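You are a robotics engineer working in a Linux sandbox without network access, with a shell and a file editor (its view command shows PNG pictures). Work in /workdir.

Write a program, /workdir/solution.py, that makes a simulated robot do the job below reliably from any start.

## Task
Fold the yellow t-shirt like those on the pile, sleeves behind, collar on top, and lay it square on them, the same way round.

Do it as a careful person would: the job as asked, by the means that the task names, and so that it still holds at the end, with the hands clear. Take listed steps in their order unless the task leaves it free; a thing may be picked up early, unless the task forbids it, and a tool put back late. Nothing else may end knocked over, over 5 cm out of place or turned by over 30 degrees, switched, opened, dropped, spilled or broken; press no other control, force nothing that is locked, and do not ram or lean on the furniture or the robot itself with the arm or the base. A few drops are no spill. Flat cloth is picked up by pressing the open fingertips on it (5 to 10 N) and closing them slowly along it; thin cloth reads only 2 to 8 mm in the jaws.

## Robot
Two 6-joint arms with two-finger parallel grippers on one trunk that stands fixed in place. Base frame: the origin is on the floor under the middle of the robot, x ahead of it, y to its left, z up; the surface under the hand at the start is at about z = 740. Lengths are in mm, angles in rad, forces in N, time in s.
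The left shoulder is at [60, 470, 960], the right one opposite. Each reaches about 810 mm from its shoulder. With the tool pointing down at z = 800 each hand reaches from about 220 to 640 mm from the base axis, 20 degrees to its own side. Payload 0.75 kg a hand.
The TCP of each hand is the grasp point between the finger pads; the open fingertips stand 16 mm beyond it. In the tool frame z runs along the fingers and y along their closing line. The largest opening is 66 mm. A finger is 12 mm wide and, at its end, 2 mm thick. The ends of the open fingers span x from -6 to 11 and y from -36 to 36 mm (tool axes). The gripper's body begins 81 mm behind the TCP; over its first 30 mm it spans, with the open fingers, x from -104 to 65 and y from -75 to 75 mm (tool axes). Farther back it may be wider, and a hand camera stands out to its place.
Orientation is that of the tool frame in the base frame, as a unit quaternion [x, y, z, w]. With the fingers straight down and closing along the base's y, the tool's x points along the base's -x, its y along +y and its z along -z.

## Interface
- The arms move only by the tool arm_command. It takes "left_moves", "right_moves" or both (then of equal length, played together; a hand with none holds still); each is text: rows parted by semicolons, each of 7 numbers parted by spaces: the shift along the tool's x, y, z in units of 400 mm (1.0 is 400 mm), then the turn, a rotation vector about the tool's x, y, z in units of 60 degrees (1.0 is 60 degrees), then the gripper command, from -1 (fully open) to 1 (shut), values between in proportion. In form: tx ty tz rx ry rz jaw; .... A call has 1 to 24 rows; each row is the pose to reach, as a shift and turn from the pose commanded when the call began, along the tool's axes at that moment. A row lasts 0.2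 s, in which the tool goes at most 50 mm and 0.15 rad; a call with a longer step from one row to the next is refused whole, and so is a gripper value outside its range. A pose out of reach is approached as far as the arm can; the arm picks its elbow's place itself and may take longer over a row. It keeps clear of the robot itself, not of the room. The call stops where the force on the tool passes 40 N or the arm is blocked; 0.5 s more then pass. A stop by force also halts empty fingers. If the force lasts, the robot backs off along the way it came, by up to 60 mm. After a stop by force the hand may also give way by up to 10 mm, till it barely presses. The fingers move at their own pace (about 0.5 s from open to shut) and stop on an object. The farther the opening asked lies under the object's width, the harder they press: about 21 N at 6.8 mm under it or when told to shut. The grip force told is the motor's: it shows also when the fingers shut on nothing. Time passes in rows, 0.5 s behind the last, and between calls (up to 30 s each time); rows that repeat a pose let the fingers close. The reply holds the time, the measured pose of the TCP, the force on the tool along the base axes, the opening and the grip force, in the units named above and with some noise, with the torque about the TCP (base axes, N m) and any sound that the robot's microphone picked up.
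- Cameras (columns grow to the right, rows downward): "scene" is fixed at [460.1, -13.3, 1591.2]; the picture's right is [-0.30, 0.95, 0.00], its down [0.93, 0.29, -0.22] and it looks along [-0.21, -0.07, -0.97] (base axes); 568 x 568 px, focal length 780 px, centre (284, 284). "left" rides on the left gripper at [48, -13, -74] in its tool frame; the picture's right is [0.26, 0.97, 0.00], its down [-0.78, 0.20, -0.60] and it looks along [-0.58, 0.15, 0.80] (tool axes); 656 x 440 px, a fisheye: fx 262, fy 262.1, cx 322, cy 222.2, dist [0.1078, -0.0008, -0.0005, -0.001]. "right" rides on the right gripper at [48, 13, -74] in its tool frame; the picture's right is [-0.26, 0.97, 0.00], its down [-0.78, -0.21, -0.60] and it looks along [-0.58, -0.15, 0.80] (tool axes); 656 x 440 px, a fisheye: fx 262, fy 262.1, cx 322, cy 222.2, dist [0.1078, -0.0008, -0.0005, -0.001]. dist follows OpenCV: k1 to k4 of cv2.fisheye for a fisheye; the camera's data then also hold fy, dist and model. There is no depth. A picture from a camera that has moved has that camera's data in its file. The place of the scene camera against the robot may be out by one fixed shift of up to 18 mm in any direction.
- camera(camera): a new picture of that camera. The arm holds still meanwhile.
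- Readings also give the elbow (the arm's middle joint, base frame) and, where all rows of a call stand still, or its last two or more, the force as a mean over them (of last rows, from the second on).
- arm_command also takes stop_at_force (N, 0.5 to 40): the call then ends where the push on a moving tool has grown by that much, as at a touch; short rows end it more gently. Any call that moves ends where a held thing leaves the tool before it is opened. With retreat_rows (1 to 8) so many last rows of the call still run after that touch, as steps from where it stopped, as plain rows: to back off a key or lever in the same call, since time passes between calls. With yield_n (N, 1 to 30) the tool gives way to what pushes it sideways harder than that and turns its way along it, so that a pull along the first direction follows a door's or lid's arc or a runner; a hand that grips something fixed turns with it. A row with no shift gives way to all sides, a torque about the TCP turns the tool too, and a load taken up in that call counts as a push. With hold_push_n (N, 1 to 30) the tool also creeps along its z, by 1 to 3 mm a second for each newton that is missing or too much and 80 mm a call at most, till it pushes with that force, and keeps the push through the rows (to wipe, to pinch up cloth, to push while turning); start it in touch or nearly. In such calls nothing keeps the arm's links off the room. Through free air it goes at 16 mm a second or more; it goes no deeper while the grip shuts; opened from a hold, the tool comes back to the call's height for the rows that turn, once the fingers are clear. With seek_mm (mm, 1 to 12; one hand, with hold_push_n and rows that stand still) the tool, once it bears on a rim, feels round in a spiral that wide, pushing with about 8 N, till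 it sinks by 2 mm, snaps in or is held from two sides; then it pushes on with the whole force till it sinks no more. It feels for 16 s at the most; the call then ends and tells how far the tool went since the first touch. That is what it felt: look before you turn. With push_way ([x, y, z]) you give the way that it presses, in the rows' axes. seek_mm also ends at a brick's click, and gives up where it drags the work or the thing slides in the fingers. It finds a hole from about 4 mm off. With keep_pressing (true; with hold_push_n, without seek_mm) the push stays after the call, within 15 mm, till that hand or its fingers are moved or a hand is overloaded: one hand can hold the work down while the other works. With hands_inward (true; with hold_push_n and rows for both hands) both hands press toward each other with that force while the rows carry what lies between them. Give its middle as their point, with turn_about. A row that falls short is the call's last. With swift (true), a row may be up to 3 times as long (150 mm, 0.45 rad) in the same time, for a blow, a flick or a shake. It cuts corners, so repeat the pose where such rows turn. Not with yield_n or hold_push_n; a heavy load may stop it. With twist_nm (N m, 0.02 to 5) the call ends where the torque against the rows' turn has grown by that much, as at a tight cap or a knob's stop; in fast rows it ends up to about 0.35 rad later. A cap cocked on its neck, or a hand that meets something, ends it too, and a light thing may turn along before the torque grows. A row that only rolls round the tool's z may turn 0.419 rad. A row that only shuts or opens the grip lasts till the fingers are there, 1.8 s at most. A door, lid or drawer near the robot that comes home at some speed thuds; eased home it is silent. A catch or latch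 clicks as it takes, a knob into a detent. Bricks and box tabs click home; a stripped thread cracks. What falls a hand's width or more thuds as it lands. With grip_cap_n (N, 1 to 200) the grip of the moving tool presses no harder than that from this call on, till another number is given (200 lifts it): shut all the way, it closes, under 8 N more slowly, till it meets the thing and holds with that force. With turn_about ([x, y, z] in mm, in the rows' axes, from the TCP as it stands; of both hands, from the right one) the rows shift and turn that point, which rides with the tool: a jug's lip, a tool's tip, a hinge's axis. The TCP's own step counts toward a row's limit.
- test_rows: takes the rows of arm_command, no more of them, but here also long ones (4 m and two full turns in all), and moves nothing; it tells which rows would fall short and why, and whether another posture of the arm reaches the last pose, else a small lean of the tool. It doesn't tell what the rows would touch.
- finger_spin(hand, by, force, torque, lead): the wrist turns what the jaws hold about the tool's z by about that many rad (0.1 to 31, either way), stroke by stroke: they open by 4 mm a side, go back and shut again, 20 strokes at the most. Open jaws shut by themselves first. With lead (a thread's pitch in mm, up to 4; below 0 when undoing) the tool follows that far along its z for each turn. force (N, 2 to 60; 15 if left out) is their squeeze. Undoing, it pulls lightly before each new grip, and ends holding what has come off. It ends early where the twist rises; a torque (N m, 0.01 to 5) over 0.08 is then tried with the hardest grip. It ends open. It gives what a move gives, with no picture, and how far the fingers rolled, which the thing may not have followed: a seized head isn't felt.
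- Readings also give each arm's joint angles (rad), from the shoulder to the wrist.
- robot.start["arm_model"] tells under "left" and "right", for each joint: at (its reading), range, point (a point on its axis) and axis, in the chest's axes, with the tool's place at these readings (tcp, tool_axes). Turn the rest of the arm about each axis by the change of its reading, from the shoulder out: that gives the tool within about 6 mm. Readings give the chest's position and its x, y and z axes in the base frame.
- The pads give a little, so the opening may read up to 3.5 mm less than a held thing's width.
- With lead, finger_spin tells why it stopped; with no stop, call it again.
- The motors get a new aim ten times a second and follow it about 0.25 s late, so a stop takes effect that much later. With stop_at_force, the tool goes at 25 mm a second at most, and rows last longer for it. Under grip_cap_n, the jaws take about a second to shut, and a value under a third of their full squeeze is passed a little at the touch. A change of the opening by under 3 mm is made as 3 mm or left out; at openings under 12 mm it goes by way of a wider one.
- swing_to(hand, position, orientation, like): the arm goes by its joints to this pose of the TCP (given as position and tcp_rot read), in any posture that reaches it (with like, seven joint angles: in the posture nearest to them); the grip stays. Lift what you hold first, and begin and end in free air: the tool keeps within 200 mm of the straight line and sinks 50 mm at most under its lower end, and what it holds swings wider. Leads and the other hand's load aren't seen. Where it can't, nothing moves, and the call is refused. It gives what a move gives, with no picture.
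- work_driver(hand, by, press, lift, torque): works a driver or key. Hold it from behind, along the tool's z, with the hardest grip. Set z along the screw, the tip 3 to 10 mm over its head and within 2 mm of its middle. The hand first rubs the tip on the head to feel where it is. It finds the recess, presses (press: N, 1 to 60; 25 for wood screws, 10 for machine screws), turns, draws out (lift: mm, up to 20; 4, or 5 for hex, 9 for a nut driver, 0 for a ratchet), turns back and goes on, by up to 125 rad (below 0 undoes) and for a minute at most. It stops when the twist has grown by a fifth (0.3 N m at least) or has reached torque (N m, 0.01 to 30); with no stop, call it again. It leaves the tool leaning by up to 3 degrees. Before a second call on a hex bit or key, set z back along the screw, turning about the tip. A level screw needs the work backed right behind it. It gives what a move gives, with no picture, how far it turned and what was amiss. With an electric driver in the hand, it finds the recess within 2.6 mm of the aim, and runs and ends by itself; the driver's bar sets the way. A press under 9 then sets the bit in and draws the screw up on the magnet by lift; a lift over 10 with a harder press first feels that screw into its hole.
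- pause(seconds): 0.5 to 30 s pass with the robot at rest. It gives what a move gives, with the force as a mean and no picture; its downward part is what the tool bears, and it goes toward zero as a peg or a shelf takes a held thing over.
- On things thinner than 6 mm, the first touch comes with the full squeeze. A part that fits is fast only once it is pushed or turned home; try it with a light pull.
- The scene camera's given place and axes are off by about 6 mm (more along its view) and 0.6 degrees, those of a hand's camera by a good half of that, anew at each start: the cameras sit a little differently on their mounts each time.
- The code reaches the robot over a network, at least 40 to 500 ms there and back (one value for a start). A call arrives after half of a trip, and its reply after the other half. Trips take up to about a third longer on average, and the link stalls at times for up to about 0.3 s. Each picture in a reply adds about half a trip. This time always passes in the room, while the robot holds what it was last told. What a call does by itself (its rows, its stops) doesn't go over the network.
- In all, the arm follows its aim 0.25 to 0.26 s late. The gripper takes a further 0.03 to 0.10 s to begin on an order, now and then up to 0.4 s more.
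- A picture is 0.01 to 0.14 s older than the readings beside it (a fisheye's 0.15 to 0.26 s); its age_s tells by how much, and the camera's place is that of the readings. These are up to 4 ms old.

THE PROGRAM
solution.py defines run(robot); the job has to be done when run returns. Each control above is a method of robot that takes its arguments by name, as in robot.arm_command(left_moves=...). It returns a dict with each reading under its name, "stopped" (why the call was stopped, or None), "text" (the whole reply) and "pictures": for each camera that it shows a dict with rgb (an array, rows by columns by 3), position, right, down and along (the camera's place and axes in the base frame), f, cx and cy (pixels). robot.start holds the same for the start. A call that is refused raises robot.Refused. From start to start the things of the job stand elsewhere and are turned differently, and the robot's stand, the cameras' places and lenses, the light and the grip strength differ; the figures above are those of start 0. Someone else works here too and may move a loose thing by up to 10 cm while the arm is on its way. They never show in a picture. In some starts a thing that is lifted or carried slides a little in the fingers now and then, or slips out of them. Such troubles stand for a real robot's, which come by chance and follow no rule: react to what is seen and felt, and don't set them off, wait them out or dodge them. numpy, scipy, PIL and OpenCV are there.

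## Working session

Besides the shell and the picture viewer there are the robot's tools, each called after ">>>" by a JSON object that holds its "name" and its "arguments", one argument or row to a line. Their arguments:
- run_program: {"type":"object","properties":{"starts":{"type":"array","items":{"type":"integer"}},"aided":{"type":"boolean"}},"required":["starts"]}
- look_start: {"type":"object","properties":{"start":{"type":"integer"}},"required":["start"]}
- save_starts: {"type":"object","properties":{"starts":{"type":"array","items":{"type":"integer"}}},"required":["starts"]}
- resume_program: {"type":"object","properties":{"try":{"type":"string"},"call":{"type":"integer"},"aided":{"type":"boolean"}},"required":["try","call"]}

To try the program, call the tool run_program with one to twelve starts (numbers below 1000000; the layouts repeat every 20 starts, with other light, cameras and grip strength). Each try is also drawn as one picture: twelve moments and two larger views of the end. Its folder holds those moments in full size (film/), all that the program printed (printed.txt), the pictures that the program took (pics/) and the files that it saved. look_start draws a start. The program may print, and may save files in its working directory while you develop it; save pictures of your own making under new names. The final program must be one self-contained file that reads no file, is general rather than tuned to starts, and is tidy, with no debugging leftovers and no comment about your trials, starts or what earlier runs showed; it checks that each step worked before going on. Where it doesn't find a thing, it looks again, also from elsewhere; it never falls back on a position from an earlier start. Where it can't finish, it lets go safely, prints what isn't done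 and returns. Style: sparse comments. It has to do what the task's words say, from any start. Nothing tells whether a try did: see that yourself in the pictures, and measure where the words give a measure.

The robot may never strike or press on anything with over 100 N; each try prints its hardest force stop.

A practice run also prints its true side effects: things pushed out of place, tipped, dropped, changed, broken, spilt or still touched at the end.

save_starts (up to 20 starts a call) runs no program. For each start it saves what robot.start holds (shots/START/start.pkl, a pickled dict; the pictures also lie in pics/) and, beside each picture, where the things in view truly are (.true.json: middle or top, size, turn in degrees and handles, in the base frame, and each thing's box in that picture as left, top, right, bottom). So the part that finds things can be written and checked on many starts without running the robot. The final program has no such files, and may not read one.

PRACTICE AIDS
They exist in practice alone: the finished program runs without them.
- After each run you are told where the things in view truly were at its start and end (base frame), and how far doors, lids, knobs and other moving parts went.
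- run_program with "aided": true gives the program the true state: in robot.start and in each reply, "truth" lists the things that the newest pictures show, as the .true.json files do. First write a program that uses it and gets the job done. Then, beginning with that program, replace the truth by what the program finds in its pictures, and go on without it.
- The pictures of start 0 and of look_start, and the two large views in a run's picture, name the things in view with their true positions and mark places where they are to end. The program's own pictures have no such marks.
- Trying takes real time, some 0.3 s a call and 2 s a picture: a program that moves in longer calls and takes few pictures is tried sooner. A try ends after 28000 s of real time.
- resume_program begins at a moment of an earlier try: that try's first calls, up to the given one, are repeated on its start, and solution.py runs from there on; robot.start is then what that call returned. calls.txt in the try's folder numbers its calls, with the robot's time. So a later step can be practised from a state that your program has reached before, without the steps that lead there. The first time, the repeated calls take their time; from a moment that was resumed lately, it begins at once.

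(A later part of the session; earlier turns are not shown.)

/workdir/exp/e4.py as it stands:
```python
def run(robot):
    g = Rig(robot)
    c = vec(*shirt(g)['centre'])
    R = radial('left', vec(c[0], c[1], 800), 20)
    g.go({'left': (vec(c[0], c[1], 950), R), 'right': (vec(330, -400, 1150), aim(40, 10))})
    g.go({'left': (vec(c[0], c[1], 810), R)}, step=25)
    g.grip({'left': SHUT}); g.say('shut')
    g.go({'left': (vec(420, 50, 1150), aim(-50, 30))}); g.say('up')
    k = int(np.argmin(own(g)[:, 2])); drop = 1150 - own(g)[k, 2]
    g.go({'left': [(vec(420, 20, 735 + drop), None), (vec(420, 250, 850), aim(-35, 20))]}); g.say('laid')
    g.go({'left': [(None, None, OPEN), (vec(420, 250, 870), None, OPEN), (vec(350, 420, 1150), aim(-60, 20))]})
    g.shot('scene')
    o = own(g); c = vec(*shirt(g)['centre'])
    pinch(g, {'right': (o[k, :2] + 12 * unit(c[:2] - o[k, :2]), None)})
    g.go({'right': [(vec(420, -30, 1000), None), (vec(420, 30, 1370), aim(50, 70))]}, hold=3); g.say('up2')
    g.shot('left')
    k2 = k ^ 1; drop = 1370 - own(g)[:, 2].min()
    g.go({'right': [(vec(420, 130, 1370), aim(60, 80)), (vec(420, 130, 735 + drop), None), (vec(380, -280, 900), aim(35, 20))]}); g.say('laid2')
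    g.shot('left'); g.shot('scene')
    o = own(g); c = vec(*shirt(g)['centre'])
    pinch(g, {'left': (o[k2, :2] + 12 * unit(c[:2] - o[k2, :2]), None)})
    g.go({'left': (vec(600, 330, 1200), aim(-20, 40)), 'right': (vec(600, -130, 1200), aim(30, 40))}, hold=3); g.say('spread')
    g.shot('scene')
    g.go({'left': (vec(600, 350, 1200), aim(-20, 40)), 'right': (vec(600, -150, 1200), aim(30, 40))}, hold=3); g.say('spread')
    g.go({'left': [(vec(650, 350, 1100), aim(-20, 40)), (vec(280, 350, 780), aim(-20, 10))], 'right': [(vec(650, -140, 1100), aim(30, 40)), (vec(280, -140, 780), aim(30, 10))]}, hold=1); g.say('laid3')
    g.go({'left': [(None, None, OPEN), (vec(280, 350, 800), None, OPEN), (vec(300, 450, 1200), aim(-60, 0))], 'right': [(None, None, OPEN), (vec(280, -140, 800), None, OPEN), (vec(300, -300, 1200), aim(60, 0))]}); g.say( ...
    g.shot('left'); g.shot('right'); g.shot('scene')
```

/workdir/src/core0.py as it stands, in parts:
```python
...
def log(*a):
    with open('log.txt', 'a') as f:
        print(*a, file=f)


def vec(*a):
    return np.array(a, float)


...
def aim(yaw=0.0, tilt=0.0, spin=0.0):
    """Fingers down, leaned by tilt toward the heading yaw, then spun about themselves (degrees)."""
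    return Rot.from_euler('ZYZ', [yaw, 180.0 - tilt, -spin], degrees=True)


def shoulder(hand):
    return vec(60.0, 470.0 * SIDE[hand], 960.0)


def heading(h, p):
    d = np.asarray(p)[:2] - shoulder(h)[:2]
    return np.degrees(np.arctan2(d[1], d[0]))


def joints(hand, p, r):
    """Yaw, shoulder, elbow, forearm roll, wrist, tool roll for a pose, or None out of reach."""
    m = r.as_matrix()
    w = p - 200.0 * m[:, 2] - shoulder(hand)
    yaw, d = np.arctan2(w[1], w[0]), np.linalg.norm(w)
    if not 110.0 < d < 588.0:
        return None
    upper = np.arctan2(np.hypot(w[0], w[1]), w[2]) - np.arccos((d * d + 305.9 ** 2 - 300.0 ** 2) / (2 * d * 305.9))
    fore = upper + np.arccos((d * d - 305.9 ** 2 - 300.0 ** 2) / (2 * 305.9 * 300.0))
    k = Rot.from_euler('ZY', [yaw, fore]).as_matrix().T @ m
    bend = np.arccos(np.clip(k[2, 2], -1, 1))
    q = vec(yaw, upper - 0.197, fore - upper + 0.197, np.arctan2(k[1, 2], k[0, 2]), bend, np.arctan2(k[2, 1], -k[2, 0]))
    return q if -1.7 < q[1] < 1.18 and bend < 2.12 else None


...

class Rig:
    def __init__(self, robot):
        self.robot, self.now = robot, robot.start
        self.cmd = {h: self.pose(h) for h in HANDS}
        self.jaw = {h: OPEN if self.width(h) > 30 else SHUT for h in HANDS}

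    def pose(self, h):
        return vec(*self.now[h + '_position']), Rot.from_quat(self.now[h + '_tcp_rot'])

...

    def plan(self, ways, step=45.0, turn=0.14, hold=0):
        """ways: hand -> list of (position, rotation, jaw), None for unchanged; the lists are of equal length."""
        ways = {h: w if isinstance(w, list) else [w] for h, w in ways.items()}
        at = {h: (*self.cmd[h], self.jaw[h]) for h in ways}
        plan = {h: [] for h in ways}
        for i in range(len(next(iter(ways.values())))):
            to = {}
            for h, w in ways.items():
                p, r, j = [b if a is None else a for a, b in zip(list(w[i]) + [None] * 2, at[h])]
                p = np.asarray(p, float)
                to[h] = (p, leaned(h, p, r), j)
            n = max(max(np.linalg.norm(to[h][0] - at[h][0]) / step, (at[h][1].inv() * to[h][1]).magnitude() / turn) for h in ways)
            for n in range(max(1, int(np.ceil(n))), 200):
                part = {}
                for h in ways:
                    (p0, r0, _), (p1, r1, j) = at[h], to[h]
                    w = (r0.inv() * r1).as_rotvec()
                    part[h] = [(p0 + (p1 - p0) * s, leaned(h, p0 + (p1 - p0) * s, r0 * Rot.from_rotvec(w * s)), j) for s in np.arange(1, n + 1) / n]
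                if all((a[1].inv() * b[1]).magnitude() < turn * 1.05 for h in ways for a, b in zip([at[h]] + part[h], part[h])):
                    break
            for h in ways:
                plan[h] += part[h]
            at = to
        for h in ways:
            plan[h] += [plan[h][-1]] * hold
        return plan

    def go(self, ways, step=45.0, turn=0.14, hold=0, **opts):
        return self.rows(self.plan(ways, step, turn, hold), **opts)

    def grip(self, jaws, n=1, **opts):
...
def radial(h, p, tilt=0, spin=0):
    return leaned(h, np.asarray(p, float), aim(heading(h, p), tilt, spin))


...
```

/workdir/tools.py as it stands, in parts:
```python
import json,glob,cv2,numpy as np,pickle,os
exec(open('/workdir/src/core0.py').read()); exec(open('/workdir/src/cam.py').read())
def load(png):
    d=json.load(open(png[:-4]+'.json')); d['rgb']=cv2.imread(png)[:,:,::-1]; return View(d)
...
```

>>> {"name": "run_program", "arguments": {
  "starts": [12,3,17,18,1,7],
  "aided": true
}}

```text
start 12: the program crashed; ended at 94 s after 16 calls; force stops 0; side effects: sports tee is still touched; picture: runs/006_start12/film.png
truly, at the start (base frame, mm): yellow t-shirt middle [382.0, 55.0, 775.0], its own corners (two of the hem, then the upper outer ends) [[303.0, 35.0, 742.0], [370.0, 75.0, 741.0], [426.0, -35.0, 741.0], [302.0, 106.0, 743.0]], the middle of its top edge [485.0, 32.0, 742.0], 17% lying open; folded yellow t-shirt middle [476.0, -235.0, 771.0], turned -83.0 degrees; folded yellow t-shirt middle [488.0, -225.0, 750.0], turned -86.0 degrees
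truly, at the end (base frame, mm): yellow t-shirt middle [443.0, 110.0, 1107.0], its own corners (two of the hem, then the upper outer ends) [[514.0, 64.0, 1027.0], [469.0, 172.0, 854.0], [449.0, 75.0, 890.0], [430.0, 91.0, 1373.0]], the middle of its top edge [447.0, 36.0, 1144.0], 11% lying open
Traceback (most recent call last):
  File "solution.py", line 206, in run
    g.go({'right': [(vec(420, 130, 1370), aim(60, 80)), (vec(420, 130, 735 + drop), None), (vec(380, -280, 900), aim(35, 20))]}); g.say('laid2')
    ~~~~^^^^^^^^^^^^^^^^^^^^^^^^^^^^^^^^^^^^^^^^^^^^^^^^^^^^^^^^^^^^^^^^^^^^^^^^^^^^^^^^^^^^^^^^^^^^^^^^^^^^^^^^^^^^^^^^^^^^^^^^
  File "solution.py", line 140, in go
    return self.rows(self.plan(ways, step, turn, hold), **opts)
           ~~~~~~~~~^^^^^^^^^^^^^^^^^^^^^^^^^^^^^^^^^^^^^^^^^^^
  File "solution.py", line 98, in rows
    self.now = self.robot.arm_command(**kw)
               ~~~~~~~~~~~~~~~~~~~~~~^^^^^^
Refused: row 17 steps farther than a row can; nothing moved

start 3: the program crashed; ended at 84 s after 16 calls; force stops 0; side effects: sports tee is still touched; picture: runs/006_start3/film.png
truly, at the start (base frame, mm): yellow t-shirt middle [466.0, 107.0, 775.0], its own corners (two of the hem, then the upper outer ends) [[388.0, 126.0, 742.0], [466.0, 130.0, 741.0], [464.0, 6.0, 741.0], [421.0, 189.0, 743.0]], the middle of its top edge [548.0, 38.0, 742.0], 17% lying open; folded yellow t-shirt middle [399.0, -302.0, 771.0], turned -104.0 degrees; folded yellow t-shirt middle [409.0, -304.0, 750.0], turned -107.0 degrees
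truly, at the end (base frame, mm): yellow t-shirt middle [438.0, 119.0, 1127.0], its own corners (two of the hem, then the upper outer ends) [[485.0, 191.0, 1055.0], [388.0, 91.0, 878.0], [480.0, 161.0, 910.0], [423.0, 96.0, 1360.0]], the middle of its top edge [469.0, 48.0, 1164.0], 11% lying open
Traceback (most recent call last):
  File "solution.py", line 206, in run
    g.go({'right': [(vec(420, 130, 1370), aim(60, 80)), (vec(420, 130, 735 + drop), None), (vec(380, -280, 900), aim(35, 20))]}); g.say('laid2')
    ~~~~^^^^^^^^^^^^^^^^^^^^^^^^^^^^^^^^^^^^^^^^^^^^^^^^^^^^^^^^^^^^^^^^^^^^^^^^^^^^^^^^^^^^^^^^^^^^^^^^^^^^^^^^^^^^^^^^^^^^^^^^
  File "solution.py", line 140, in go
    return self.rows(self.plan(ways, step, turn, hold), **opts)
           ~~~~~~~~~^^^^^^^^^^^^^^^^^^^^^^^^^^^^^^^^^^^^^^^^^^^
  File "solution.py", line 98, in rows
    self.now = self.robot.arm_command(**kw)
               ~~~~~~~~~~~~~~~~~~~~~~^^^^^^
Refused: row 17 steps farther than a row can; nothing moved

start 17: the program crashed; ended at 85 s after 16 calls; force stops 0; side effects: sports tee is still touched; picture: runs/006_start17/film.png
truly, at the start (base frame, mm): yellow t-shirt middle [498.0, -98.0, 775.0], its own corners (two of the hem, then the upper outer ends) [[424.0, -66.0, 742.0], [502.0, -76.0, 741.0], [479.0, -197.0, 741.0], [467.0, -9.0, 743.0]], the middle of its top edge [566.0, -180.0, 742.0], 17% lying open; folded yellow t-shirt middle [395.0, -525.0, 771.0], turned -110.0 degrees; folded yellow t-shirt middle [405.0, -523.0, 750.0], turned -112.0 degrees
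truly, at the end (base frame, mm): yellow t-shirt middle [435.0, 113.0, 1132.0], its own corners (two of the hem, then the upper outer ends) [[472.0, 171.0, 1064.0], [412.0, 57.0, 886.0], [465.0, 155.0, 913.0], [431.0, 90.0, 1361.0]], the middle of its top edge [477.0, 63.0, 1165.0], 10% lying open
Traceback (most recent call last):
  File "solution.py", line 206, in run
    g.go({'right': [(vec(420, 130, 1370), aim(60, 80)), (vec(420, 130, 735 + drop), None), (vec(380, -280, 900), aim(35, 20))]}); g.say('laid2')
    ~~~~^^^^^^^^^^^^^^^^^^^^^^^^^^^^^^^^^^^^^^^^^^^^^^^^^^^^^^^^^^^^^^^^^^^^^^^^^^^^^^^^^^^^^^^^^^^^^^^^^^^^^^^^^^^^^^^^^^^^^^^^
  File "solution.py", line 140, in go
    return self.rows(self.plan(ways, step, turn, hold), **opts)
           ~~~~~~~~~^^^^^^^^^^^^^^^^^^^^^^^^^^^^^^^^^^^^^^^^^^^
  File "solution.py", line 98, in rows
    self.now = self.robot.arm_command(**kw)
               ~~~~~~~~~~~~~~~~~~~~~~^^^^^^
Refused: row 17 steps farther than a row can; nothing moved

start 18: the program crashed; ended at 80 s after 16 calls; force stops 0; side effects: sports tee is still touched; picture: runs/006_start18/film.png
truly, at the start (base frame, mm): yellow t-shirt middle [444.0, 22.0, 775.0], its own corners (two of the hem, then the upper outer ends) [[364.0, 15.0, 742.0], [436.0, 44.0, 741.0], [475.0, -73.0, 741.0], [374.0, 86.0, 743.0]], the middle of its top edge [543.0, -16.0, 742.0], 17% lying open; folded yellow t-shirt middle [420.0, -462.0, 771.0], turned -115.0 degrees; folded yellow t-shirt middle [430.0, -457.0, 750.0], turned -118.0 degrees
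truly, at the end (base frame, mm): yellow t-shirt middle [442.0, 115.0, 1081.0], its own corners (two of the hem, then the upper outer ends) [[428.0, 83.0, 1000.0], [477.0, 162.0, 829.0], [446.0, 44.0, 862.0], [442.0, 107.0, 1358.0]], the middle of its top edge [520.0, 119.0, 1121.0], 12% lying open
Traceback (most recent call last):
  File "solution.py", line 206, in run
    g.go({'right': [(vec(420, 130, 1370), aim(60, 80)), (vec(420, 130, 735 + drop), None), (vec(380, -280, 900), aim(35, 20))]}); g.say('laid2')
    ~~~~^^^^^^^^^^^^^^^^^^^^^^^^^^^^^^^^^^^^^^^^^^^^^^^^^^^^^^^^^^^^^^^^^^^^^^^^^^^^^^^^^^^^^^^^^^^^^^^^^^^^^^^^^^^^^^^^^^^^^^^^
  File "solution.py", line 140, in go
    return self.rows(self.plan(ways, step, turn, hold), **opts)
           ~~~~~~~~~^^^^^^^^^^^^^^^^^^^^^^^^^^^^^^^^^^^^^^^^^^^
  File "solution.py", line 98, in rows
    self.now = self.robot.arm_command(**kw)
               ~~~~~~~~~~~~~~~~~~~~~~^^^^^^
Refused: row 17 steps farther than a row can; nothing moved

start 1: the program crashed; ended at 88 s after 16 calls; force stops 0; side effects: sports tee is still touched; picture: runs/006_start1/film.png
truly, at the start (base frame, mm): yellow t-shirt middle [465.0, -5.0, 775.0], its own corners (two of the hem, then the upper outer ends) [[389.0, -34.0, 742.0], [452.0, 14.0, 741.0], [520.0, -89.0, 741.0], [380.0, 37.0, 743.0]], the middle of its top edge [571.0, -15.0, 742.0], 17% lying open; folded yellow t-shirt middle [398.0, -517.0, 771.0], turned -108.0 degrees; folded yellow t-shirt middle [407.0, -516.0, 750.0], turned -111.0 degrees
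truly, at the end (base frame, mm): yellow t-shirt middle [430.0, 125.0, 1088.0], its own corners (two of the hem, then the upper outer ends) [[466.0, 74.0, 1013.0], [441.0, 176.0, 833.0], [438.0, 130.0, 871.0], [428.0, 111.0, 1362.0]], the middle of its top edge [424.0, 65.0, 1120.0], 12% lying open
Traceback (most recent call last):
  File "solution.py", line 206, in run
    g.go({'right': [(vec(420, 130, 1370), aim(60, 80)), (vec(420, 130, 735 + drop), None), (vec(380, -280, 900), aim(35, 20))]}); g.say('laid2')
    ~~~~^^^^^^^^^^^^^^^^^^^^^^^^^^^^^^^^^^^^^^^^^^^^^^^^^^^^^^^^^^^^^^^^^^^^^^^^^^^^^^^^^^^^^^^^^^^^^^^^^^^^^^^^^^^^^^^^^^^^^^^^
  File "solution.py", line 140, in go
    return self.rows(self.plan(ways, step, turn, hold), **opts)
           ~~~~~~~~~^^^^^^^^^^^^^^^^^^^^^^^^^^^^^^^^^^^^^^^^^^^
  File "solution.py", line 98, in rows
    self.now = self.robot.arm_command(**kw)
               ~~~~~~~~~~~~~~~~~~~~~~^^^^^^
Refused: row 17 steps farther than a row can; nothing moved

start 7: the program crashed; ended at 92 s after 16 calls; force stops 0; side effects: sports tee is still touched; picture: runs/006_start7/film.png
truly, at the start (base frame, mm): yellow t-shirt middle [430.0, -3.0, 775.0], its own corners (two of the hem, then the upper outer ends) [[350.0, -15.0, 742.0], [421.0, 18.0, 741.0], [465.0, -97.0, 741.0], [356.0, 56.0, 743.0]], the middle of its top edge [531.0, -36.0, 742.0], 17% lying open; folded yellow t-shirt middle [391.0, -498.0, 771.0], turned -81.0 degrees; folded yellow t-shirt middle [402.0, -486.0, 750.0], turned -84.0 degrees
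truly, at the end (base frame, mm): yellow t-shirt middle [418.0, 122.0, 1122.0], its own corners (two of the hem, then the upper outer ends) [[422.0, 79.0, 1039.0], [487.0, 165.0, 875.0], [407.0, 78.0, 902.0], [413.0, 107.0, 1366.0]], the middle of its top edge [495.0, 93.0, 1161.0], 12% lying open
Traceback (most recent call last):
  File "solution.py", line 206, in run
    g.go({'right': [(vec(420, 130, 1370), aim(60, 80)), (vec(420, 130, 735 + drop), None), (vec(380, -280, 900), aim(35, 20))]}); g.say('laid2')
    ~~~~^^^^^^^^^^^^^^^^^^^^^^^^^^^^^^^^^^^^^^^^^^^^^^^^^^^^^^^^^^^^^^^^^^^^^^^^^^^^^^^^^^^^^^^^^^^^^^^^^^^^^^^^^^^^^^^^^^^^^^^^
  File "solution.py", line 140, in go
    return self.rows(self.plan(ways, step, turn, hold), **opts)
           ~~~~~~~~~^^^^^^^^^^^^^^^^^^^^^^^^^^^^^^^^^^^^^^^^^^^
  File "solution.py", line 98, in rows
    self.now = self.robot.arm_command(**kw)
               ~~~~~~~~~~~~~~~~~~~~~~^^^^^^
Refused: row 17 steps farther than a row can; nothing moved
```

```bash
cd /workdir; cat runs/006_start12/log.txt | cut -c1-260
```

```text
[7.1 31s] shut | l [385  54 816] d[ 3 -1  6] F[ 1 -2  3] w7.1 | r [ 330 -400 1143] d[ 0  0 -7] F[ 2  1 -3] w66.0
     own [[303, 35, 742], [370, 75, 741], [426, -35, 741], [302, 106, 743]] neck [486, 33, 742] open 0.17 top 837.0
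[9.7 53s] up | l [ 419   51 1149] d[-1  1 -1] F[ -9  11 -10] w7.1 | r [ 330 -401 1144] d[ 0 -1 -6] F[ 2  1 -2] w66.0
     own [[426, -18, 944], [425, 50, 1001], [502, 31, 889], [372, -2, 847]] neck [477, 106, 902] open 0.13 top 1170.0
[12.6 74s] laid | l [422 248 853] d[ 2 -2  3] F[ 2 -2  2] w6.8 | r [ 330 -401 1144] d[ 0 -1 -6] F[ 3  1 -1] w66.0
     own [[430, 72, 755], [395, 161, 754], [481, 52, 742], [376, -2, 746]] neck [455, 109, 741] open 0.21 top 872.0
[29.6 165s] pinched | l [ 351  422 1148] d[ 1  2 -2] F[ 2  0 -1] w65.7 | r [379  15 759] d[ 1  5 12] F[-5 -7  7] w5.3
     own [[433, 71, 752], [395, 158, 753], [483, 51, 742], [379, 13, 752]] neck [456, 109, 741] open 0.23 top 818.0
[34.5 191s] up2 | l [ 351  422 1149] d[ 1  2 -1] F[2 0 0] w65.7 | r [ 419   25 1371] d[-1 -5  1] F[ -6 -11 -10] w4.7
     own [[502, -8, 1015], [451, 82, 839], [431, -6, 881], [427, 27, 1368]] neck [449, -38, 1136] open 0.11 top 1382.0
NO REACH right [ 420.  130. 1370.]
NO REACH right [ 420.  130. 1370.]
NO REACH right [ 420.  105. 1370.]
NO REACH right [ 420.  130. 1370.]
NO REACH right [ 420.  110. 1370.]
NO REACH right [ 420.  130. 1370.]
NO REACH right [ 420.          113.33333333 1370.        ]
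NO REACH right [ 420.  130. 1370.]
NO REACH right [ 420.          101.42857143 1370.        ]
NO REACH right [ 420.          115.71428571 1370.        ]
NO REACH right [ 420.  130. 1370.]
NO REACH right [ 420.  105. 1370.]
NO REACH right [ 420.   117.5 1370. ]
NO REACH right [ 420.  130. 1370.]
NO REACH right [ 420.          107.77777778 1370.        ]
NO REACH right [ 420.          118.88888889 1370.        ]
NO REACH right [ 420.  130. 1370.]
NO REACH right [ 420.  100. 1370.]
NO REACH right [ 420.  110. 1370.]
NO REACH right [ 420.  120. 1370.]
NO REACH right [ 420.  130. 1370.]
NO REACH right [ 420.          102.72727273 1370.        ]
NO REACH right [ 420.          111.81818182 1370.        ]
NO REACH right [ 420.          120.90909091 1370.        ]
NO REACH right [ 420.  130. 1370.]
NO REACH right [ 420.  105. 1370.]
NO REACH right [ 420.          113.33333333 1370.        ]
NO REACH right [ 420.          121.66666667 1370.        ]
NO REACH right [ 420.  130. 1370.]
NO REACH right [ 420.           99.23076923 1370.        ]
NO REACH right [ 420.          106.92307692 1370.        ]
NO REACH right [ 420.          114.61538462 1370.        ]
NO REACH right [ 420.          122.30769231 1370.        ]
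NO REACH right [ 420.  130. 1370.]
NO REACH right [ 420.          101.42857143 1370.        ]
NO REACH right [ 420.          108.57142857 1370.        ]
NO REACH right [ 420.          115.71428571 1370.        ]
NO REACH right [ 420.          122.85714286 1370.        ]
NO REACH right [ 420.  130. 1370.]
NO REACH right [ 420.          103.33333333 1370.        ]
NO REACH right [ 420.  110. 1370.]
NO REACH right [ 420.          116.66666667 1370.        ]
NO REACH right [ 420.          123.33333333 1370.        ]
NO REACH right [ 420.  130. 1370.]
NO REACH right [ 420.     98.75 1370.  ]
NO REACH right [ 420.  105. 1370.]
NO REACH right [ 420.    111.25 1370.  ]
NO REACH right [ 420.   117.5 1370. ]
NO REACH right [ 420.    123.75 1370.  ]
NO REACH right [ 420.  130. 1370.]
NO REACH right [ 420.          100.58823529 1370.        ]
NO REACH right [ 420.          106.47058824 1370.        ]
NO REACH right [ 420.          112.35294118 1370.        ]
NO REACH right [ 420.          118.23529412 1370.        ]
NO REACH right [ 420.          124.11764706 1370.        ]
NO REACH right [ 420.  130. 1370.]
NO REACH right [ 420.          102.22222222 1370.        ]
NO REACH right [ 420.          107.77777778 1370.        ]
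NO REACH right [ 420.          113.33333333 1370.        ]
NO REACH right [ 420.          118.88888889 1370.        ]
NO REACH right [ 420.          124.44444444 1370.        ]
NO REACH right [ 420.  130. 1370.]
NO REACH right [ 420.          103.68421053 1370.        ]
NO REACH right [ 420.          108.94736842 1370.        ]
NO REACH right [ 420.          114.21052632 1370.        ]
NO REACH right [ 420.          119.47368421 1370.        ]
NO REACH right [ 420.          124.73684211 1370.        ]
NO REACH right [ 420.  130. 1370.]
NO REACH right [ 420.  100. 1370.]
NO REACH right [ 420.  105. 1370.]
NO REACH right [ 420.  110. 1370.]
NO REACH right [ 420.  115. 1370.]
NO REACH right [ 420.  120. 1370.]
NO REACH right [ 420.  125. 1370.]
NO REACH right [ 420.  130. 1370.]
NO REACH right [ 420.          101.42857143 1370.        ]
NO REACH right [ 420.          106.19047619 1370.        ]
NO REACH right [ 420.          110.95238095 1370.        ]
NO REACH right [ 420.          115.71428571 1370.        ]
NO REACH right [ 420.          120.47619048 1370.        ]
NO REACH right [ 420.          125.23809524 1370.        ]
NO REACH right [ 420.  130. 1370.]
NO REACH right [ 420.          102.72727273 1370.        ]
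NO REACH right [ 420.          107.27272727 1370.        ]
NO REACH right [ 420.          111.81818182 1370.        ]
NO REACH right [ 420.          116.36363636 1370.        ]
NO REACH right [ 420.          120.90909091 1370.        ]
NO REACH right [ 420.          125.45454545 1370.        ]
NO REACH right [ 420.  130. 1370.]
NO REACH right [ 420.           99.56521739 1370.        ]
NO REACH right [ 420.          103.91304348 1370.        ]
NO REACH right [ 420.          108.26086957 1370.        ]
NO REACH right [ 420.          112.60869565 1370.        ]
NO REACH right [ 420.          116.95652174 1370.        ]
NO REACH right [ 420.          121.30434783 1370.        ]
NO REACH right [ 420.          125.65217391 1370.        ]
NO REACH right [ 420.  130. 1370.]
NO REACH right [ 420.          100.83333333 1370.        ]
NO REACH right [ 420.  105. 1370.]
NO REACH right [ 420.          109.16666667 1370.        ]
NO REACH right [ 420.          113.33333333 1370.        ]
NO REACH right [ 420.   117.5 1370. ]
NO REACH right [ 420.          121.66666667 1370.        ]
NO REACH right [ 420.          125.83333333 1370.        ]
NO REACH right [ 420.  130. 1370.]
NO REACH right [ 420.  102. 1370.]
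NO REACH right [ 420.  106. 1370.]
NO REACH right [ 420.  110. 1370.]
NO REACH right [ 420.  114. 1370.]
NO REACH right [ 420.  118. 1370.]
NO REACH right [ 420.  122. 1370.]
NO REACH right [ 420.  126. 1370.]
NO REACH right [ 420.  130. 1370.]
NO REACH right [ 420.           99.23076923 1370.        ]
NO REACH right [ 420.          103.07692308 1370.        ]
NO REACH right [ 420.          106.92307692 1370.        ]
NO REACH right [ 420.          110.76923077 1370.        ]
NO REACH right [ 420.          114.61538462 1370.        ]
NO REACH right [ 420.          118.46153846 1370.        ]
NO REACH right [ 420.          122.30769231 1370.        ]
NO REACH right [ 420.          126.15384615 1370.        ]
NO REACH right [ 420.  130. 1370.]
NO REACH right [ 420.          100.37037037 1370.        ]
NO REACH right [ 420.          104.07407407 1370.        ]
NO REACH right [ 420.          107.77777778 1370.        ]
NO REACH right [ 420.          111.48148148 1370.        ]
NO REACH right [ 420.          115.18518519 1370.        ]
NO REACH right [ 420.          118.88888889 1370.        ]
NO REACH right [ 420.          122.59259259 1370.        ]
NO REACH right [ 420.         126.2962963 1370.       ]
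NO REACH right [ 420.  130. 1370.]
NO REACH right [ 420.          101.42857143 1370.        ]
NO REACH right [ 420.  105. 1370.]
NO REACH right [ 420.          108.57142857 1370.        ]
NO REACH right [ 420.          112.14285714 1370.        ]
NO REACH right [ 420.          115.71428571 1370.        ]
NO REACH right [ 420.          119.28571429 1370.        ]
NO REACH right [ 420.          122.85714286 1370.        ]
NO REACH right [ 420.          126.42857143 1370.        ]
NO REACH right [ 420.  130. 1370.]
NO REACH right [ 420.           98.96551724 1370.        ]
NO REACH right [ 420.         102.4137931 1370.       ]
NO REACH right [ 420.          105.86206897 1370.        ]
NO REACH right [ 420.          109.31034483 1370.        ]
NO REACH right [ 420.          112.75862069 1370.        ]
NO REACH right [ 420.          116.20689655 1370.        ]
NO REACH right [ 420.          119.65517241 1370.        ]
NO REACH right [ 420.          123.10344828 1370.        ]
NO REACH right [ 420.          126.55172414 1370.        ]
NO REACH right [ 420.  130. 1370.]
NO REACH right [ 420.  100. 1370.]
NO REACH right [ 420.          103.33333333 1370.        ]
NO REACH right [ 420.          106.66666667 1370.        ]
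NO REACH right [ 420.  110. 1370.]
NO REACH right [ 420.          113.33333333 1370.        ]
NO REACH right [ 420.          116.66666667 1370.        ]
NO REACH right [ 420.  120. 1370.]
NO REACH right [ 420.          123.33333333 1370.        ]
NO REACH right [ 420.          126.66666667 1370.        ]
NO REACH right [ 420.  130. 1370.]
NO REACH right [ 420.          100.96774194 1370.        ]
NO REACH right [ 420.          104.19354839 1370.        ]
NO REACH right [ 420.          107.41935484 1370.        ]
NO REACH right [ 420.          110.64516129 1370.        ]
NO REACH right [ 420.          113.87096774 1370.        ]
NO REACH right [ 420.          117.09677419 1370.        ]
NO REACH right [ 420.          120.32258065 1370.        ]
NO REACH right [ 420.         123.5483871 1370.       ]
NO REACH right [ 420.          126.77419355 1370.        ]
NO REACH right [ 420.  130. 1370.]
NO REACH right [ 420.     98.75 1370.  ]
NO REACH right [ 420.     101.875 1370.   ]
NO REACH right [ 420.  105. 1370.]
NO REACH right [ 420.     108.125 1370.   ]
NO REACH right [ 420.    111.25 1370.  ]
NO REACH right [ 420.     114.375 1370.   ]
NO REACH right [ 420.   117.5 1370. ]
NO REACH right [ 420.     120.625 1370.   ]
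NO REACH right [ 420.    123.75 1370.  ]
NO REACH right [ 420.     126.875 1370.   ]
NO REACH right [ 420.  130. 1370.]
NO REACH right [ 420.          99.6969697 1370.       ]
NO REACH right [ 420.          102.72727273 1370.        ]
NO REACH right [ 420.          105.75757576 1370.        ]
NO REACH right [ 420.          108.78787879 1370.        ]
NO REACH right [ 420.          111.81818182 1370.        ]
NO REACH right [ 420.          114.84848485 1370.        ]
NO REACH right [ 420.          117.87878788 1370.        ]
NO REACH right [ 420.          120.90909091 1370.        ]
NO REACH right [ 420.          123.93939394 1370.        ]
NO REACH right [ 420.          126.96969697 1370.        ]
NO REACH right [ 420.  130. 1370.]
NO REACH right [ 420.          100.58823529 1370.        ]
NO REACH right [ 420.          103.52941176 1370.        ]
NO REACH right [ 420.          106.47058824 1370.        ]
NO REACH right [ 420.          109.41176471 1370.        ]
NO REACH right [ 420.          112.35294118 1370.        ]
NO REACH right [ 420.          115.29411765 1370.        ]
NO REACH right [ 420.          118.23529412 1370.        ]
NO REACH right [ 420.          121.17647059 1370.        ]
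NO REACH right [ 420.          124.11764706 1370.        ]
NO REACH right [ 420.          127.05882353 1370.        ]
NO REACH right [ 420.  130. 1370.]
NO REACH right [ 420.           98.57142857 1370.        ]
NO REACH right [ 420.          101.42857143 1370.        ]
NO REACH right [ 420.          104.28571429 1370.        ]
NO REACH right [ 420.          107.14285714 1370.        ]
NO REACH right [ 420.  110. 1370.]
NO REACH right [ 420.          112.85714286 1370.        ]
NO REACH right [ 420.          115.71428571 1370.        ]
NO REACH right [ 420.          118.57142857 1370.        ]
NO REACH right [ 420.          121.42857143 1370.        ]
NO REACH right [ 420.          124.28571429 1370.        ]
NO REACH right [ 420.          127.14285714 1370.        ]
NO REACH right [ 420.  130. 1370.]
NO REACH right [ 420.           99.44444444 1370.        ]
NO REACH right [ 420.          102.22222222 1370.        ]
NO REACH right [ 420.  105. 1370.]
NO REACH right [ 420.          107.77777778 1370.        ]
NO REACH right [ 420.          110.55555556 1370.        ]
NO REACH right [ 420.          113.33333333 1370.        ]
NO REACH right [ 420.          116.11111111 1370.        ]
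NO REACH right [ 420.          118.88888889 1370.        ]
NO REACH right [ 420.          121.66666667 1370.        ]
NO REACH right [ 420.          124.44444444 1370.        ]
NO REACH right [ 420.          127.22222222 1370.        ]
NO REACH right [ 420.  130. 1370.]
NO REACH right [ 420.          100.27027027 1370.        ]
NO REACH right [ 420.          102.97297297 1370.        ]
NO REACH right [ 420.          105.67567568 1370.        ]
NO REACH right [ 420.          108.37837838 1370.        ]
NO REACH right [ 420.          111.08108108 1370.        ]
NO REACH right [ 420.          113.78378378 1370.        ]
NO REACH right [ 420.          116.48648649 1370.        ]
NO REACH right [ 420.          119.18918919 1370.        ]
NO REACH right [ 420.          121.89189189 1370.        ]
NO REACH right [ 420.          124.59459459 1370.        ]
NO REACH right [ 420.         127.2972973 1370.       ]
NO REACH right [ 420.  130. 1370.]
NO REACH right [ 420.          101.05263158 1370.        ]
NO REACH right [ 420.          103.68421053 1370.        ]
NO REACH right [ 420.          106.31578947 1370.        ]
NO REACH right [ 420.          108.94736842 1370.        ]
NO REACH right [ 420.          111.57894737 1370.        ]
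NO REACH right [ 420.          114.21052632 1370.        ]
NO REACH right [ 420.          116.84210526 1370.        ]
NO REACH right [ 420.          119.47368421 1370.        ]
NO REACH right [ 420.          122.10526316 1370.        ]
NO REACH right [ 420.          124.73684211 1370.        ]
NO REACH right [ 420.          127.36842105 1370.        ]
NO REACH right [ 420.  130. 1370.]
NO REACH right [ 420.           99.23076923 1370.        ]
NO REACH right [ 420.          101.79487179 1370.        ]
NO REACH right [ 420.          104.35897436 1370.        ]
NO REACH right [ 420.          106.92307692 1370.        ]
NO REACH right [ 420.          109.48717949 1370.        ]
NO REACH right [ 420.          112.05128205 1370.        ]
NO REACH right [ 420.          114.61538462 1370.        ]
NO REACH right [ 420.          117.17948718 1370.        ]
NO REACH right [ 420.          119.74358974 1370.        ]
NO REACH right [ 420.          122.30769231 1370.        ]
NO REACH right [ 420.          124.87179487 1370.        ]
NO REACH right [ 420.          127.43589744 1370.        ]
NO REACH right [ 420.  130. 1370.]
NO REACH right [ 420.  100. 1370.]
NO REACH right [ 420.   102.5 1370. ]
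NO REACH right [ 420.  105. 1370.]
NO REACH right [ 420.   107.5 1370. ]
< truncated lines 280-15148 >
...  1361.55329949]
NO REACH right [ 420.          130.         1361.02538071]
NO REACH right [ 420.          130.         1360.49746193]
NO REACH right [ 420.          130.         1359.96954315]
NO REACH right [ 420.          130.         1359.44162437]
NO REACH right [ 420.          130.         1358.91370558]
NO REACH right [ 420.         130.        1358.3857868]
NO REACH right [ 420.          130.         1357.85786802]
NO REACH right [ 420.          130.         1357.32994924]
NO REACH right [ 420.          130.         1356.80203046]
NO REACH right [ 420.          130.         1356.27411168]
NO REACH right [ 420.          130.         1355.74619289]
NO REACH right [ 420.          130.         1355.21827411]
NO REACH right [ 420.          130.         1354.69035533]
NO REACH right [ 420.          130.         1354.16243655]
NO REACH right [ 420.          130.         1353.63451777]
NO REACH right [ 420.          130.         1353.10659898]
NO REACH right [ 420.         130.        1352.5786802]
NO REACH right [ 420.          130.         1352.05076142]
NO REACH right [ 420.          130.         1351.52284264]
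NO REACH right [ 420.          130.         1350.99492386]
NO REACH right [ 420.          130.         1350.46700508]
NO REACH right [ 420.          130.         1349.93908629]
NO REACH right [ 420.          130.         1349.41116751]
NO REACH right [ 420.          130.         1348.88324873]
NO REACH right [ 420.          130.         1348.35532995]
NO REACH right [ 420.          130.         1347.82741117]
NO REACH right [ 420.          130.         1347.29949239]
NO REACH right [ 420.         130.        1346.7715736]
NO REACH right [ 420.          130.         1346.24365482]
NO REACH right [ 420.          130.         1345.71573604]
NO REACH right [ 420.          130.         1345.18781726]
NO REACH right [ 420.          130.         1344.65989848]
NO REACH right [ 420.         130.        1344.1319797]
NO REACH right [ 420.          130.         1343.60406091]
NO REACH right [ 420.          130.         1343.07614213]
NO REACH right [ 420.          130.         1342.54822335]
NO REACH right [ 420.          130.         1342.02030457]
NO REACH right [ 420.          130.         1341.49238579]
NO REACH right [ 420.          130.         1340.96446701]
NO REACH right [ 420.          130.         1340.43654822]
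NO REACH right [ 420.          130.         1339.90862944]
NO REACH right [ 420.          130.         1339.38071066]
NO REACH right [ 420.          130.         1338.85279188]
NO REACH right [ 420.         130.        1338.3248731]
NO REACH right [ 420.          130.         1337.79695431]
NO REACH right [ 420.          130.         1337.26903553]
NO REACH right [ 420.          130.         1336.74111675]
NO REACH right [ 420.          130.         1336.21319797]
NO REACH right [ 420.          130.         1335.68527919]
NO REACH right [ 420.          130.         1335.15736041]
NO REACH right [ 420.          130.         1334.62944162]
NO REACH right [ 420.          130.         1334.10152284]
NO REACH right [ 420.          130.         1333.57360406]
NO REACH right [ 420.          130.         1333.04568528]
NO REACH right [ 420.         130.        1332.5177665]
NO REACH right [ 420.          130.         1331.98984772]
NO REACH right [ 420.          130.         1331.46192893]
NO REACH right [ 420.          130.         1330.93401015]
NO REACH right [ 420.          130.         1330.40609137]
NO REACH right [ 420.          130.         1329.87817259]
NO REACH right [ 420.          130.         1329.35025381]
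NO REACH right [ 420.          130.         1328.82233503]
NO REACH right [ 420.          130.         1328.29441624]
NO REACH right [ 420.          130.         1327.76649746]
NO REACH right [ 420.          130.         1327.23857868]
NO REACH right [ 420.         130.        1326.7106599]
NO REACH right [ 420.          130.         1326.18274112]
NO REACH right [ 420.          130.         1325.65482234]
NO REACH right [ 420.          130.         1325.12690355]
NO REACH right [ 420.          130.         1324.59898477]
NO REACH right [ 420.          130.         1324.07106599]
NO REACH right [ 420.          130.         1323.54314721]
NO REACH right [ 420.          130.         1323.01522843]
NO REACH right [ 420.          130.         1322.48730964]
NO REACH right [ 420.          130.         1369.47474747]
NO REACH right [ 420.          130.         1368.94949495]
NO REACH right [ 420.          130.         1368.42424242]
NO REACH right [ 420.         130.        1367.8989899]
NO REACH right [ 420.          130.         1367.37373737]
NO REACH right [ 420.          130.         1366.84848485]
NO REACH right [ 420.          130.         1366.32323232]
NO REACH right [ 420.         130.        1365.7979798]
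NO REACH right [ 420.          130.         1365.27272727]
NO REACH right [ 420.          130.         1364.74747475]
NO REACH right [ 420.          130.         1364.22222222]
NO REACH right [ 420.         130.        1363.6969697]
NO REACH right [ 420.          130.         1363.17171717]
NO REACH right [ 420.          130.         1362.64646465]
NO REACH right [ 420.          130.         1362.12121212]
NO REACH right [ 420.         130.        1361.5959596]
NO REACH right [ 420.          130.         1361.07070707]
NO REACH right [ 420.          130.         1360.54545455]
NO REACH right [ 420.          130.         1360.02020202]
NO REACH right [ 420.          130.         1359.49494949]
NO REACH right [ 420.          130.         1358.96969697]
NO REACH right [ 420.          130.         1358.44444444]
NO REACH right [ 420.          130.         1357.91919192]
NO REACH right [ 420.          130.         1357.39393939]
NO REACH right [ 420.          130.         1356.86868687]
NO REACH right [ 420.          130.         1356.34343434]
NO REACH right [ 420.          130.         1355.81818182]
NO REACH right [ 420.          130.         1355.29292929]
NO REACH right [ 420.          130.         1354.76767677]
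NO REACH right [ 420.          130.         1354.24242424]
NO REACH right [ 420.          130.         1353.71717172]
NO REACH right [ 420.          130.         1353.19191919]
NO REACH right [ 420.          130.         1352.66666667]
NO REACH right [ 420.          130.         1352.14141414]
NO REACH right [ 420.          130.         1351.61616162]
NO REACH right [ 420.          130.         1351.09090909]
NO REACH right [ 420.          130.         1350.56565657]
NO REACH right [ 420.          130.         1350.04040404]
NO REACH right [ 420.          130.         1349.51515152]
NO REACH right [ 420.          130.         1348.98989899]
NO REACH right [ 420.          130.         1348.46464646]
NO REACH right [ 420.          130.         1347.93939394]
NO REACH right [ 420.          130.         1347.41414141]
NO REACH right [ 420.          130.         1346.88888889]
NO REACH right [ 420.          130.         1346.36363636]
NO REACH right [ 420.          130.         1345.83838384]
NO REACH right [ 420.          130.         1345.31313131]
NO REACH right [ 420.          130.         1344.78787879]
NO REACH right [ 420.          130.         1344.26262626]
NO REACH right [ 420.          130.         1343.73737374]
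NO REACH right [ 420.          130.         1343.21212121]
NO REACH right [ 420.          130.         1342.68686869]
NO REACH right [ 420.          130.         1342.16161616]
NO REACH right [ 420.          130.         1341.63636364]
NO REACH right [ 420.          130.         1341.11111111]
NO REACH right [ 420.          130.         1340.58585859]
NO REACH right [ 420.          130.         1340.06060606]
NO REACH right [ 420.          130.         1339.53535354]
NO REACH right [ 420.          130.         1339.01010101]
NO REACH right [ 420.          130.         1338.48484848]
NO REACH right [ 420.          130.         1337.95959596]
NO REACH right [ 420.          130.         1337.43434343]
NO REACH right [ 420.          130.         1336.90909091]
NO REACH right [ 420.          130.         1336.38383838]
NO REACH right [ 420.          130.         1335.85858586]
NO REACH right [ 420.          130.         1335.33333333]
NO REACH right [ 420.          130.         1334.80808081]
NO REACH right [ 420.          130.         1334.28282828]
NO REACH right [ 420.          130.         1333.75757576]
NO REACH right [ 420.          130.         1333.23232323]
NO REACH right [ 420.          130.         1332.70707071]
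NO REACH right [ 420.          130.         1332.18181818]
NO REACH right [ 420.          130.         1331.65656566]
NO REACH right [ 420.          130.         1331.13131313]
NO REACH right [ 420.          130.         1330.60606061]
NO REACH right [ 420.          130.         1330.08080808]
NO REACH right [ 420.          130.         1329.55555556]
NO REACH right [ 420.          130.         1329.03030303]
NO REACH right [ 420.          130.         1328.50505051]
NO REACH right [ 420.          130.         1327.97979798]
NO REACH right [ 420.          130.         1327.45454545]
NO REACH right [ 420.          130.         1326.92929293]
NO REACH right [ 420.         130.        1326.4040404]
NO REACH right [ 420.          130.         1325.87878788]
NO REACH right [ 420.          130.         1325.35353535]
NO REACH right [ 420.          130.         1324.82828283]
NO REACH right [ 420.         130.        1324.3030303]
NO REACH right [ 420.          130.         1323.77777778]
NO REACH right [ 420.          130.         1323.25252525]
NO REACH right [ 420.          130.         1322.72727273]
NO REACH right [ 420.          130.         1369.47738693]
NO REACH right [ 420.          130.         1368.95477387]
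NO REACH right [ 420.         130.        1368.4321608]
NO REACH right [ 420.          130.         1367.90954774]
NO REACH right [ 420.          130.         1367.38693467]
NO REACH right [ 420.          130.         1366.86432161]
NO REACH right [ 420.          130.         1366.34170854]
NO REACH right [ 420.          130.         1365.81909548]
NO REACH right [ 420.          130.         1365.29648241]
NO REACH right [ 420.          130.         1364.77386935]
NO REACH right [ 420.          130.         1364.25125628]
NO REACH right [ 420.          130.         1363.72864322]
NO REACH right [ 420.          130.         1363.20603015]
NO REACH right [ 420.          130.         1362.68341709]
NO REACH right [ 420.          130.         1362.16080402]
NO REACH right [ 420.          130.         1361.63819095]
NO REACH right [ 420.          130.         1361.11557789]
NO REACH right [ 420.          130.         1360.59296482]
NO REACH right [ 420.          130.         1360.07035176]
NO REACH right [ 420.          130.         1359.54773869]
NO REACH right [ 420.          130.         1359.02512563]
NO REACH right [ 420.          130.         1358.50251256]
NO REACH right [ 420.         130.        1357.9798995]
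NO REACH right [ 420.          130.         1357.45728643]
NO REACH right [ 420.          130.         1356.93467337]
NO REACH right [ 420.         130.        1356.4120603]
NO REACH right [ 420.          130.         1355.88944724]
NO REACH right [ 420.          130.         1355.36683417]
NO REACH right [ 420.          130.         1354.84422111]
NO REACH right [ 420.          130.         1354.32160804]
NO REACH right [ 420.          130.         1353.79899497]
NO REACH right [ 420.          130.         1353.27638191]
NO REACH right [ 420.          130.         1352.75376884]
NO REACH right [ 420.          130.         1352.23115578]
NO REACH right [ 420.          130.         1351.70854271]
NO REACH right [ 420.          130.         1351.18592965]
NO REACH right [ 420.          130.         1350.66331658]
NO REACH right [ 420.          130.         1350.14070352]
NO REACH right [ 420.          130.         1349.61809045]
NO REACH right [ 420.          130.         1349.09547739]
NO REACH right [ 420.          130.         1348.57286432]
NO REACH right [ 420.          130.         1348.05025126]
NO REACH right [ 420.          130.         1347.52763819]
NO REACH right [ 420.          130.         1347.00502513]
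NO REACH right [ 420.          130.         1346.48241206]
NO REACH right [ 420.          130.         1345.95979899]
NO REACH right [ 420.          130.         1345.43718593]
NO REACH right [ 420.          130.         1344.91457286]
NO REACH right [ 420.         130.        1344.3919598]
NO REACH right [ 420.          130.         1343.86934673]
NO REACH right [ 420.          130.         1343.34673367]
NO REACH right [ 420.         130.        1342.8241206]
NO REACH right [ 420.          130.         1342.30150754]
NO REACH right [ 420.          130.         1341.77889447]
NO REACH right [ 420.          130.         1341.25628141]
NO REACH right [ 420.          130.         1340.73366834]
NO REACH right [ 420.          130.         1340.21105528]
NO REACH right [ 420.          130.         1339.68844221]
NO REACH right [ 420.          130.         1339.16582915]
NO REACH right [ 420.          130.         1338.64321608]
NO REACH right [ 420.          130.         1338.12060302]
NO REACH right [ 420.          130.         1337.59798995]
NO REACH right [ 420.          130.         1337.07537688]
NO REACH right [ 420.          130.         1336.55276382]
NO REACH right [ 420.          130.         1336.03015075]
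NO REACH right [ 420.          130.         1335.50753769]
NO REACH right [ 420.          130.         1334.98492462]
NO REACH right [ 420.          130.         1334.46231156]
NO REACH right [ 420.          130.         1333.93969849]
NO REACH right [ 420.          130.         1333.41708543]
NO REACH right [ 420.          130.         1332.89447236]
NO REACH right [ 420.         130.        1332.3718593]
NO REACH right [ 420.          130.         1331.84924623]
NO REACH right [ 420.          130.         1331.32663317]
NO REACH right [ 420.         130.        1330.8040201]
NO REACH right [ 420.          130.         1330.28140704]
NO REACH right [ 420.          130.         1329.75879397]
NO REACH right [ 420.         130.        1329.2361809]
NO REACH right [ 420.          130.         1328.71356784]
NO REACH right [ 420.          130.         1328.19095477]
NO REACH right [ 420.          130.         1327.66834171]
NO REACH right [ 420.          130.         1327.14572864]
NO REACH right [ 420.          130.         1326.62311558]
NO REACH right [ 420.          130.         1326.10050251]
NO REACH right [ 420.          130.         1325.57788945]
NO REACH right [ 420.          130.         1325.05527638]
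NO REACH right [ 420.          130.         1324.53266332]
NO REACH right [ 420.          130.         1324.01005025]
NO REACH right [ 420.          130.         1323.48743719]
NO REACH right [ 420.          130.         1322.96482412]
NO REACH right [ 420.          130.         1322.44221106]
```

```bash
cd /workdir; python3 - <<'EOF'
s=open('src/core0.py').read()
a=s.index('def joints(hand'); b=s.index('class Rig')
s=s[:a]+'''def reaches(h, p, z):
    """Whether the arm gets its TCP to p with the fingers along z (one direction or many)."""
    w = p - 200.0 * z - shoulder(h)
    d, flat = np.linalg.norm(w, axis=-1), np.hypot(w[..., 0], w[..., 1])
    upper = np.arctan2(flat, w[..., 2]) - np.arccos(np.clip((d * d + 3575.0) / (611.8 * d), -1, 1))
    fore = upper + np.arccos(np.clip((d * d - 183575.0) / 183540.0, -1, 1))
    along = (w[..., 0] * z[..., 0] + w[..., 1] * z[..., 1]) / flat * np.sin(fore) + z[..., 2] * np.cos(fore)
    return (d > 130.0) & (d < 590.0) & (upper < 1.385) & (along > -0.52)


def leaned(h, p, r):
    """The reachable pose nearest (p, r): the fingers lean away from the shoulder, then the hand draws in."""
    a = np.radians(heading(h, p))
    turns = Rot.from_rotvec(np.radians(np.arange(0.0, 130.0, 0.5))[:, None] * vec(np.sin(a), -np.cos(a), 0))
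    zs = turns.apply(r.as_matrix()[:, 2])
    for back in np.arange(0.0, 400.0, 2.0):
        q = p - back * vec(np.cos(a), np.sin(a), 0)
        ok = reaches(h, q, zs)
        if ok.any():
            return q, turns[int(np.argmax(ok))] * r
    return p, r


'''+s[b:]
a=s.index('    def plan(self'); b=s.index('    def go(self')
s=s[:a]+'''    def plan(self, ways, step=45.0, turn=0.14, hold=0):
        """ways: hand -> list of (position, rotation, jaw), None for unchanged; the lists are of equal length."""
        ways = {h: w if isinstance(w, list) else [w] for h, w in ways.items()}
        at = {h: (*self.cmd[h], self.jaw[h]) for h in ways}
        plan = {h: [] for h in ways}

        def pieces(a, b, slack=1.0):
            need = max(max(np.linalg.norm(b[h][0] - a[h][0]) / step, (a[h][1].inv() * b[h][1]).magnitude() / turn) for h in a)
            n = max(1, int(np.ceil(need / slack)))
            return [{h: (a[h][0] + (b[h][0] - a[h][0]) * s, a[h][1] * Rot.from_rotvec((a[h][1].inv() * b[h][1]).as_rotvec() * s), b[h][2])
                     for h in a} for s in np.arange(1, n + 1) / n]

        for i in range(len(next(iter(ways.values())))):
            to = {}
            for h, w in ways.items():
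                p, r, jaw = [b if a is None else a for a, b in zip(list(w[i]) + [None] * 2, at[h])]
                to[h] = (*leaned(h, np.asarray(p, float), r), jaw)
                if np.linalg.norm(to[h][0] - p) > 1:
                    log('   drawn in', h, np.round(p), to[h][0].round())
            for mid in pieces(at, to):
                mid = {h: (*leaned(h, p, r), jaw) for h, (p, r, jaw) in mid.items()}
                for row in pieces(at, mid, 1.05):
                    for h in ways:
                        plan[h].append(row[h])
                at = mid
        for h in ways:
            plan[h] += [plan[h][-1]] * hold
        return plan

'''+s[b:]
s=s.replace("aim(heading(h, p), tilt, spin))\n","aim(heading(h, p), tilt, spin))[1]\n")
open('src/core0.py','w').write(s)
EOF
cat > mock.py <<'EOF'
import pickle,sys,numpy as np,runpy,os,copy,json
from scipy.spatial.transform import Rotation as Rot
class Refused(Exception): pass
class Mock:
    Refused=Refused
    def __init__(s,n=12):
        s.start=pickle.load(open(f'/workdir/shots/{n}/start.pkl','rb'))
        s.start['truth']=json.load(open(f'/workdir/shots/{n}/pics/000_scene.true.json'))['things']
        s.st=dict(s.start); s.t=0; s.n=0
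    def arm_command(s,**k):
        s.st=dict(s.st); s.n+=1
        for h in ('left','right'):
            if h+'_moves' not in k: continue
            rows=np.array([[float(x) for x in r.split()] for r in k[h+'_moves'].split(';')])
            assert len(rows)<=24 and rows.shape[1]==7 and abs(rows[:,6]).max()<=1
            P=np.vstack([np.zeros(3),rows[:,:3]*400]); R=Rot.from_rotvec(np.vstack([np.zeros(3),rows[:,3:6]*np.pi/3]))
            m=3 if k.get('swift') else 1
            assert np.linalg.norm(np.diff(P,axis=0),axis=1).max()<=50*m and (R[:-1].inv()*R[1:]).magnitude().max()<=0.15*m,'step'
            r0=Rot.from_quat(s.st[h+'_tcp_rot'])
            s.st[h+'_position']=list(np.array(s.st[h+'_position'])+r0.apply(P[-1])); s.st[h+'_tcp_rot']=list((r0*R[-1]).as_quat())
            s.st[h+'_grip_width']=max(4.0,33*(1-rows[-1,6]))
        s.t+=len(rows)*0.2+0.6; s.st['clock']=s.t
        return s.st
    def camera(s,camera): return {'pictures':s.start['pictures'],'truth':s.start['truth']}
    def pause(s,seconds): s.t+=seconds; return s.st
if __name__=='__main__':
    os.makedirs('/tmp/mock',exist_ok=True); os.chdir('/tmp/mock')
    if os.path.exists('log.txt'): os.remove('log.txt')
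    m=Mock(int(sys.argv[1]) if len(sys.argv)>1 else 12); runpy.run_path('/workdir/solution.py')['run'](m); print('ok',m.t,m.n)
EOF
sed -i 's/(vec(420, 130, 1370), aim(60, 80)), (vec(420, 130, 735 + drop), None)/(vec(400, 110, 1330), aim(60, 80)), (vec(400, 110, 735 + drop), None)/; s/vec(600, 330/vec(560, 330/; s/vec(600, -130/vec(560, -130/; s/vec(600, 350/vec(560, 350/; s/vec(600, -150/vec(560, -150/' exp/e4.py
cat src/core0.py exp/e4.py > solution.py; time python3 mock.py; grep drawn /tmp/mock/log.txt | head
```

```text
ok 44.0 14
real	0m1.127s
user	0m1.010s
sys	0m0.129s
```

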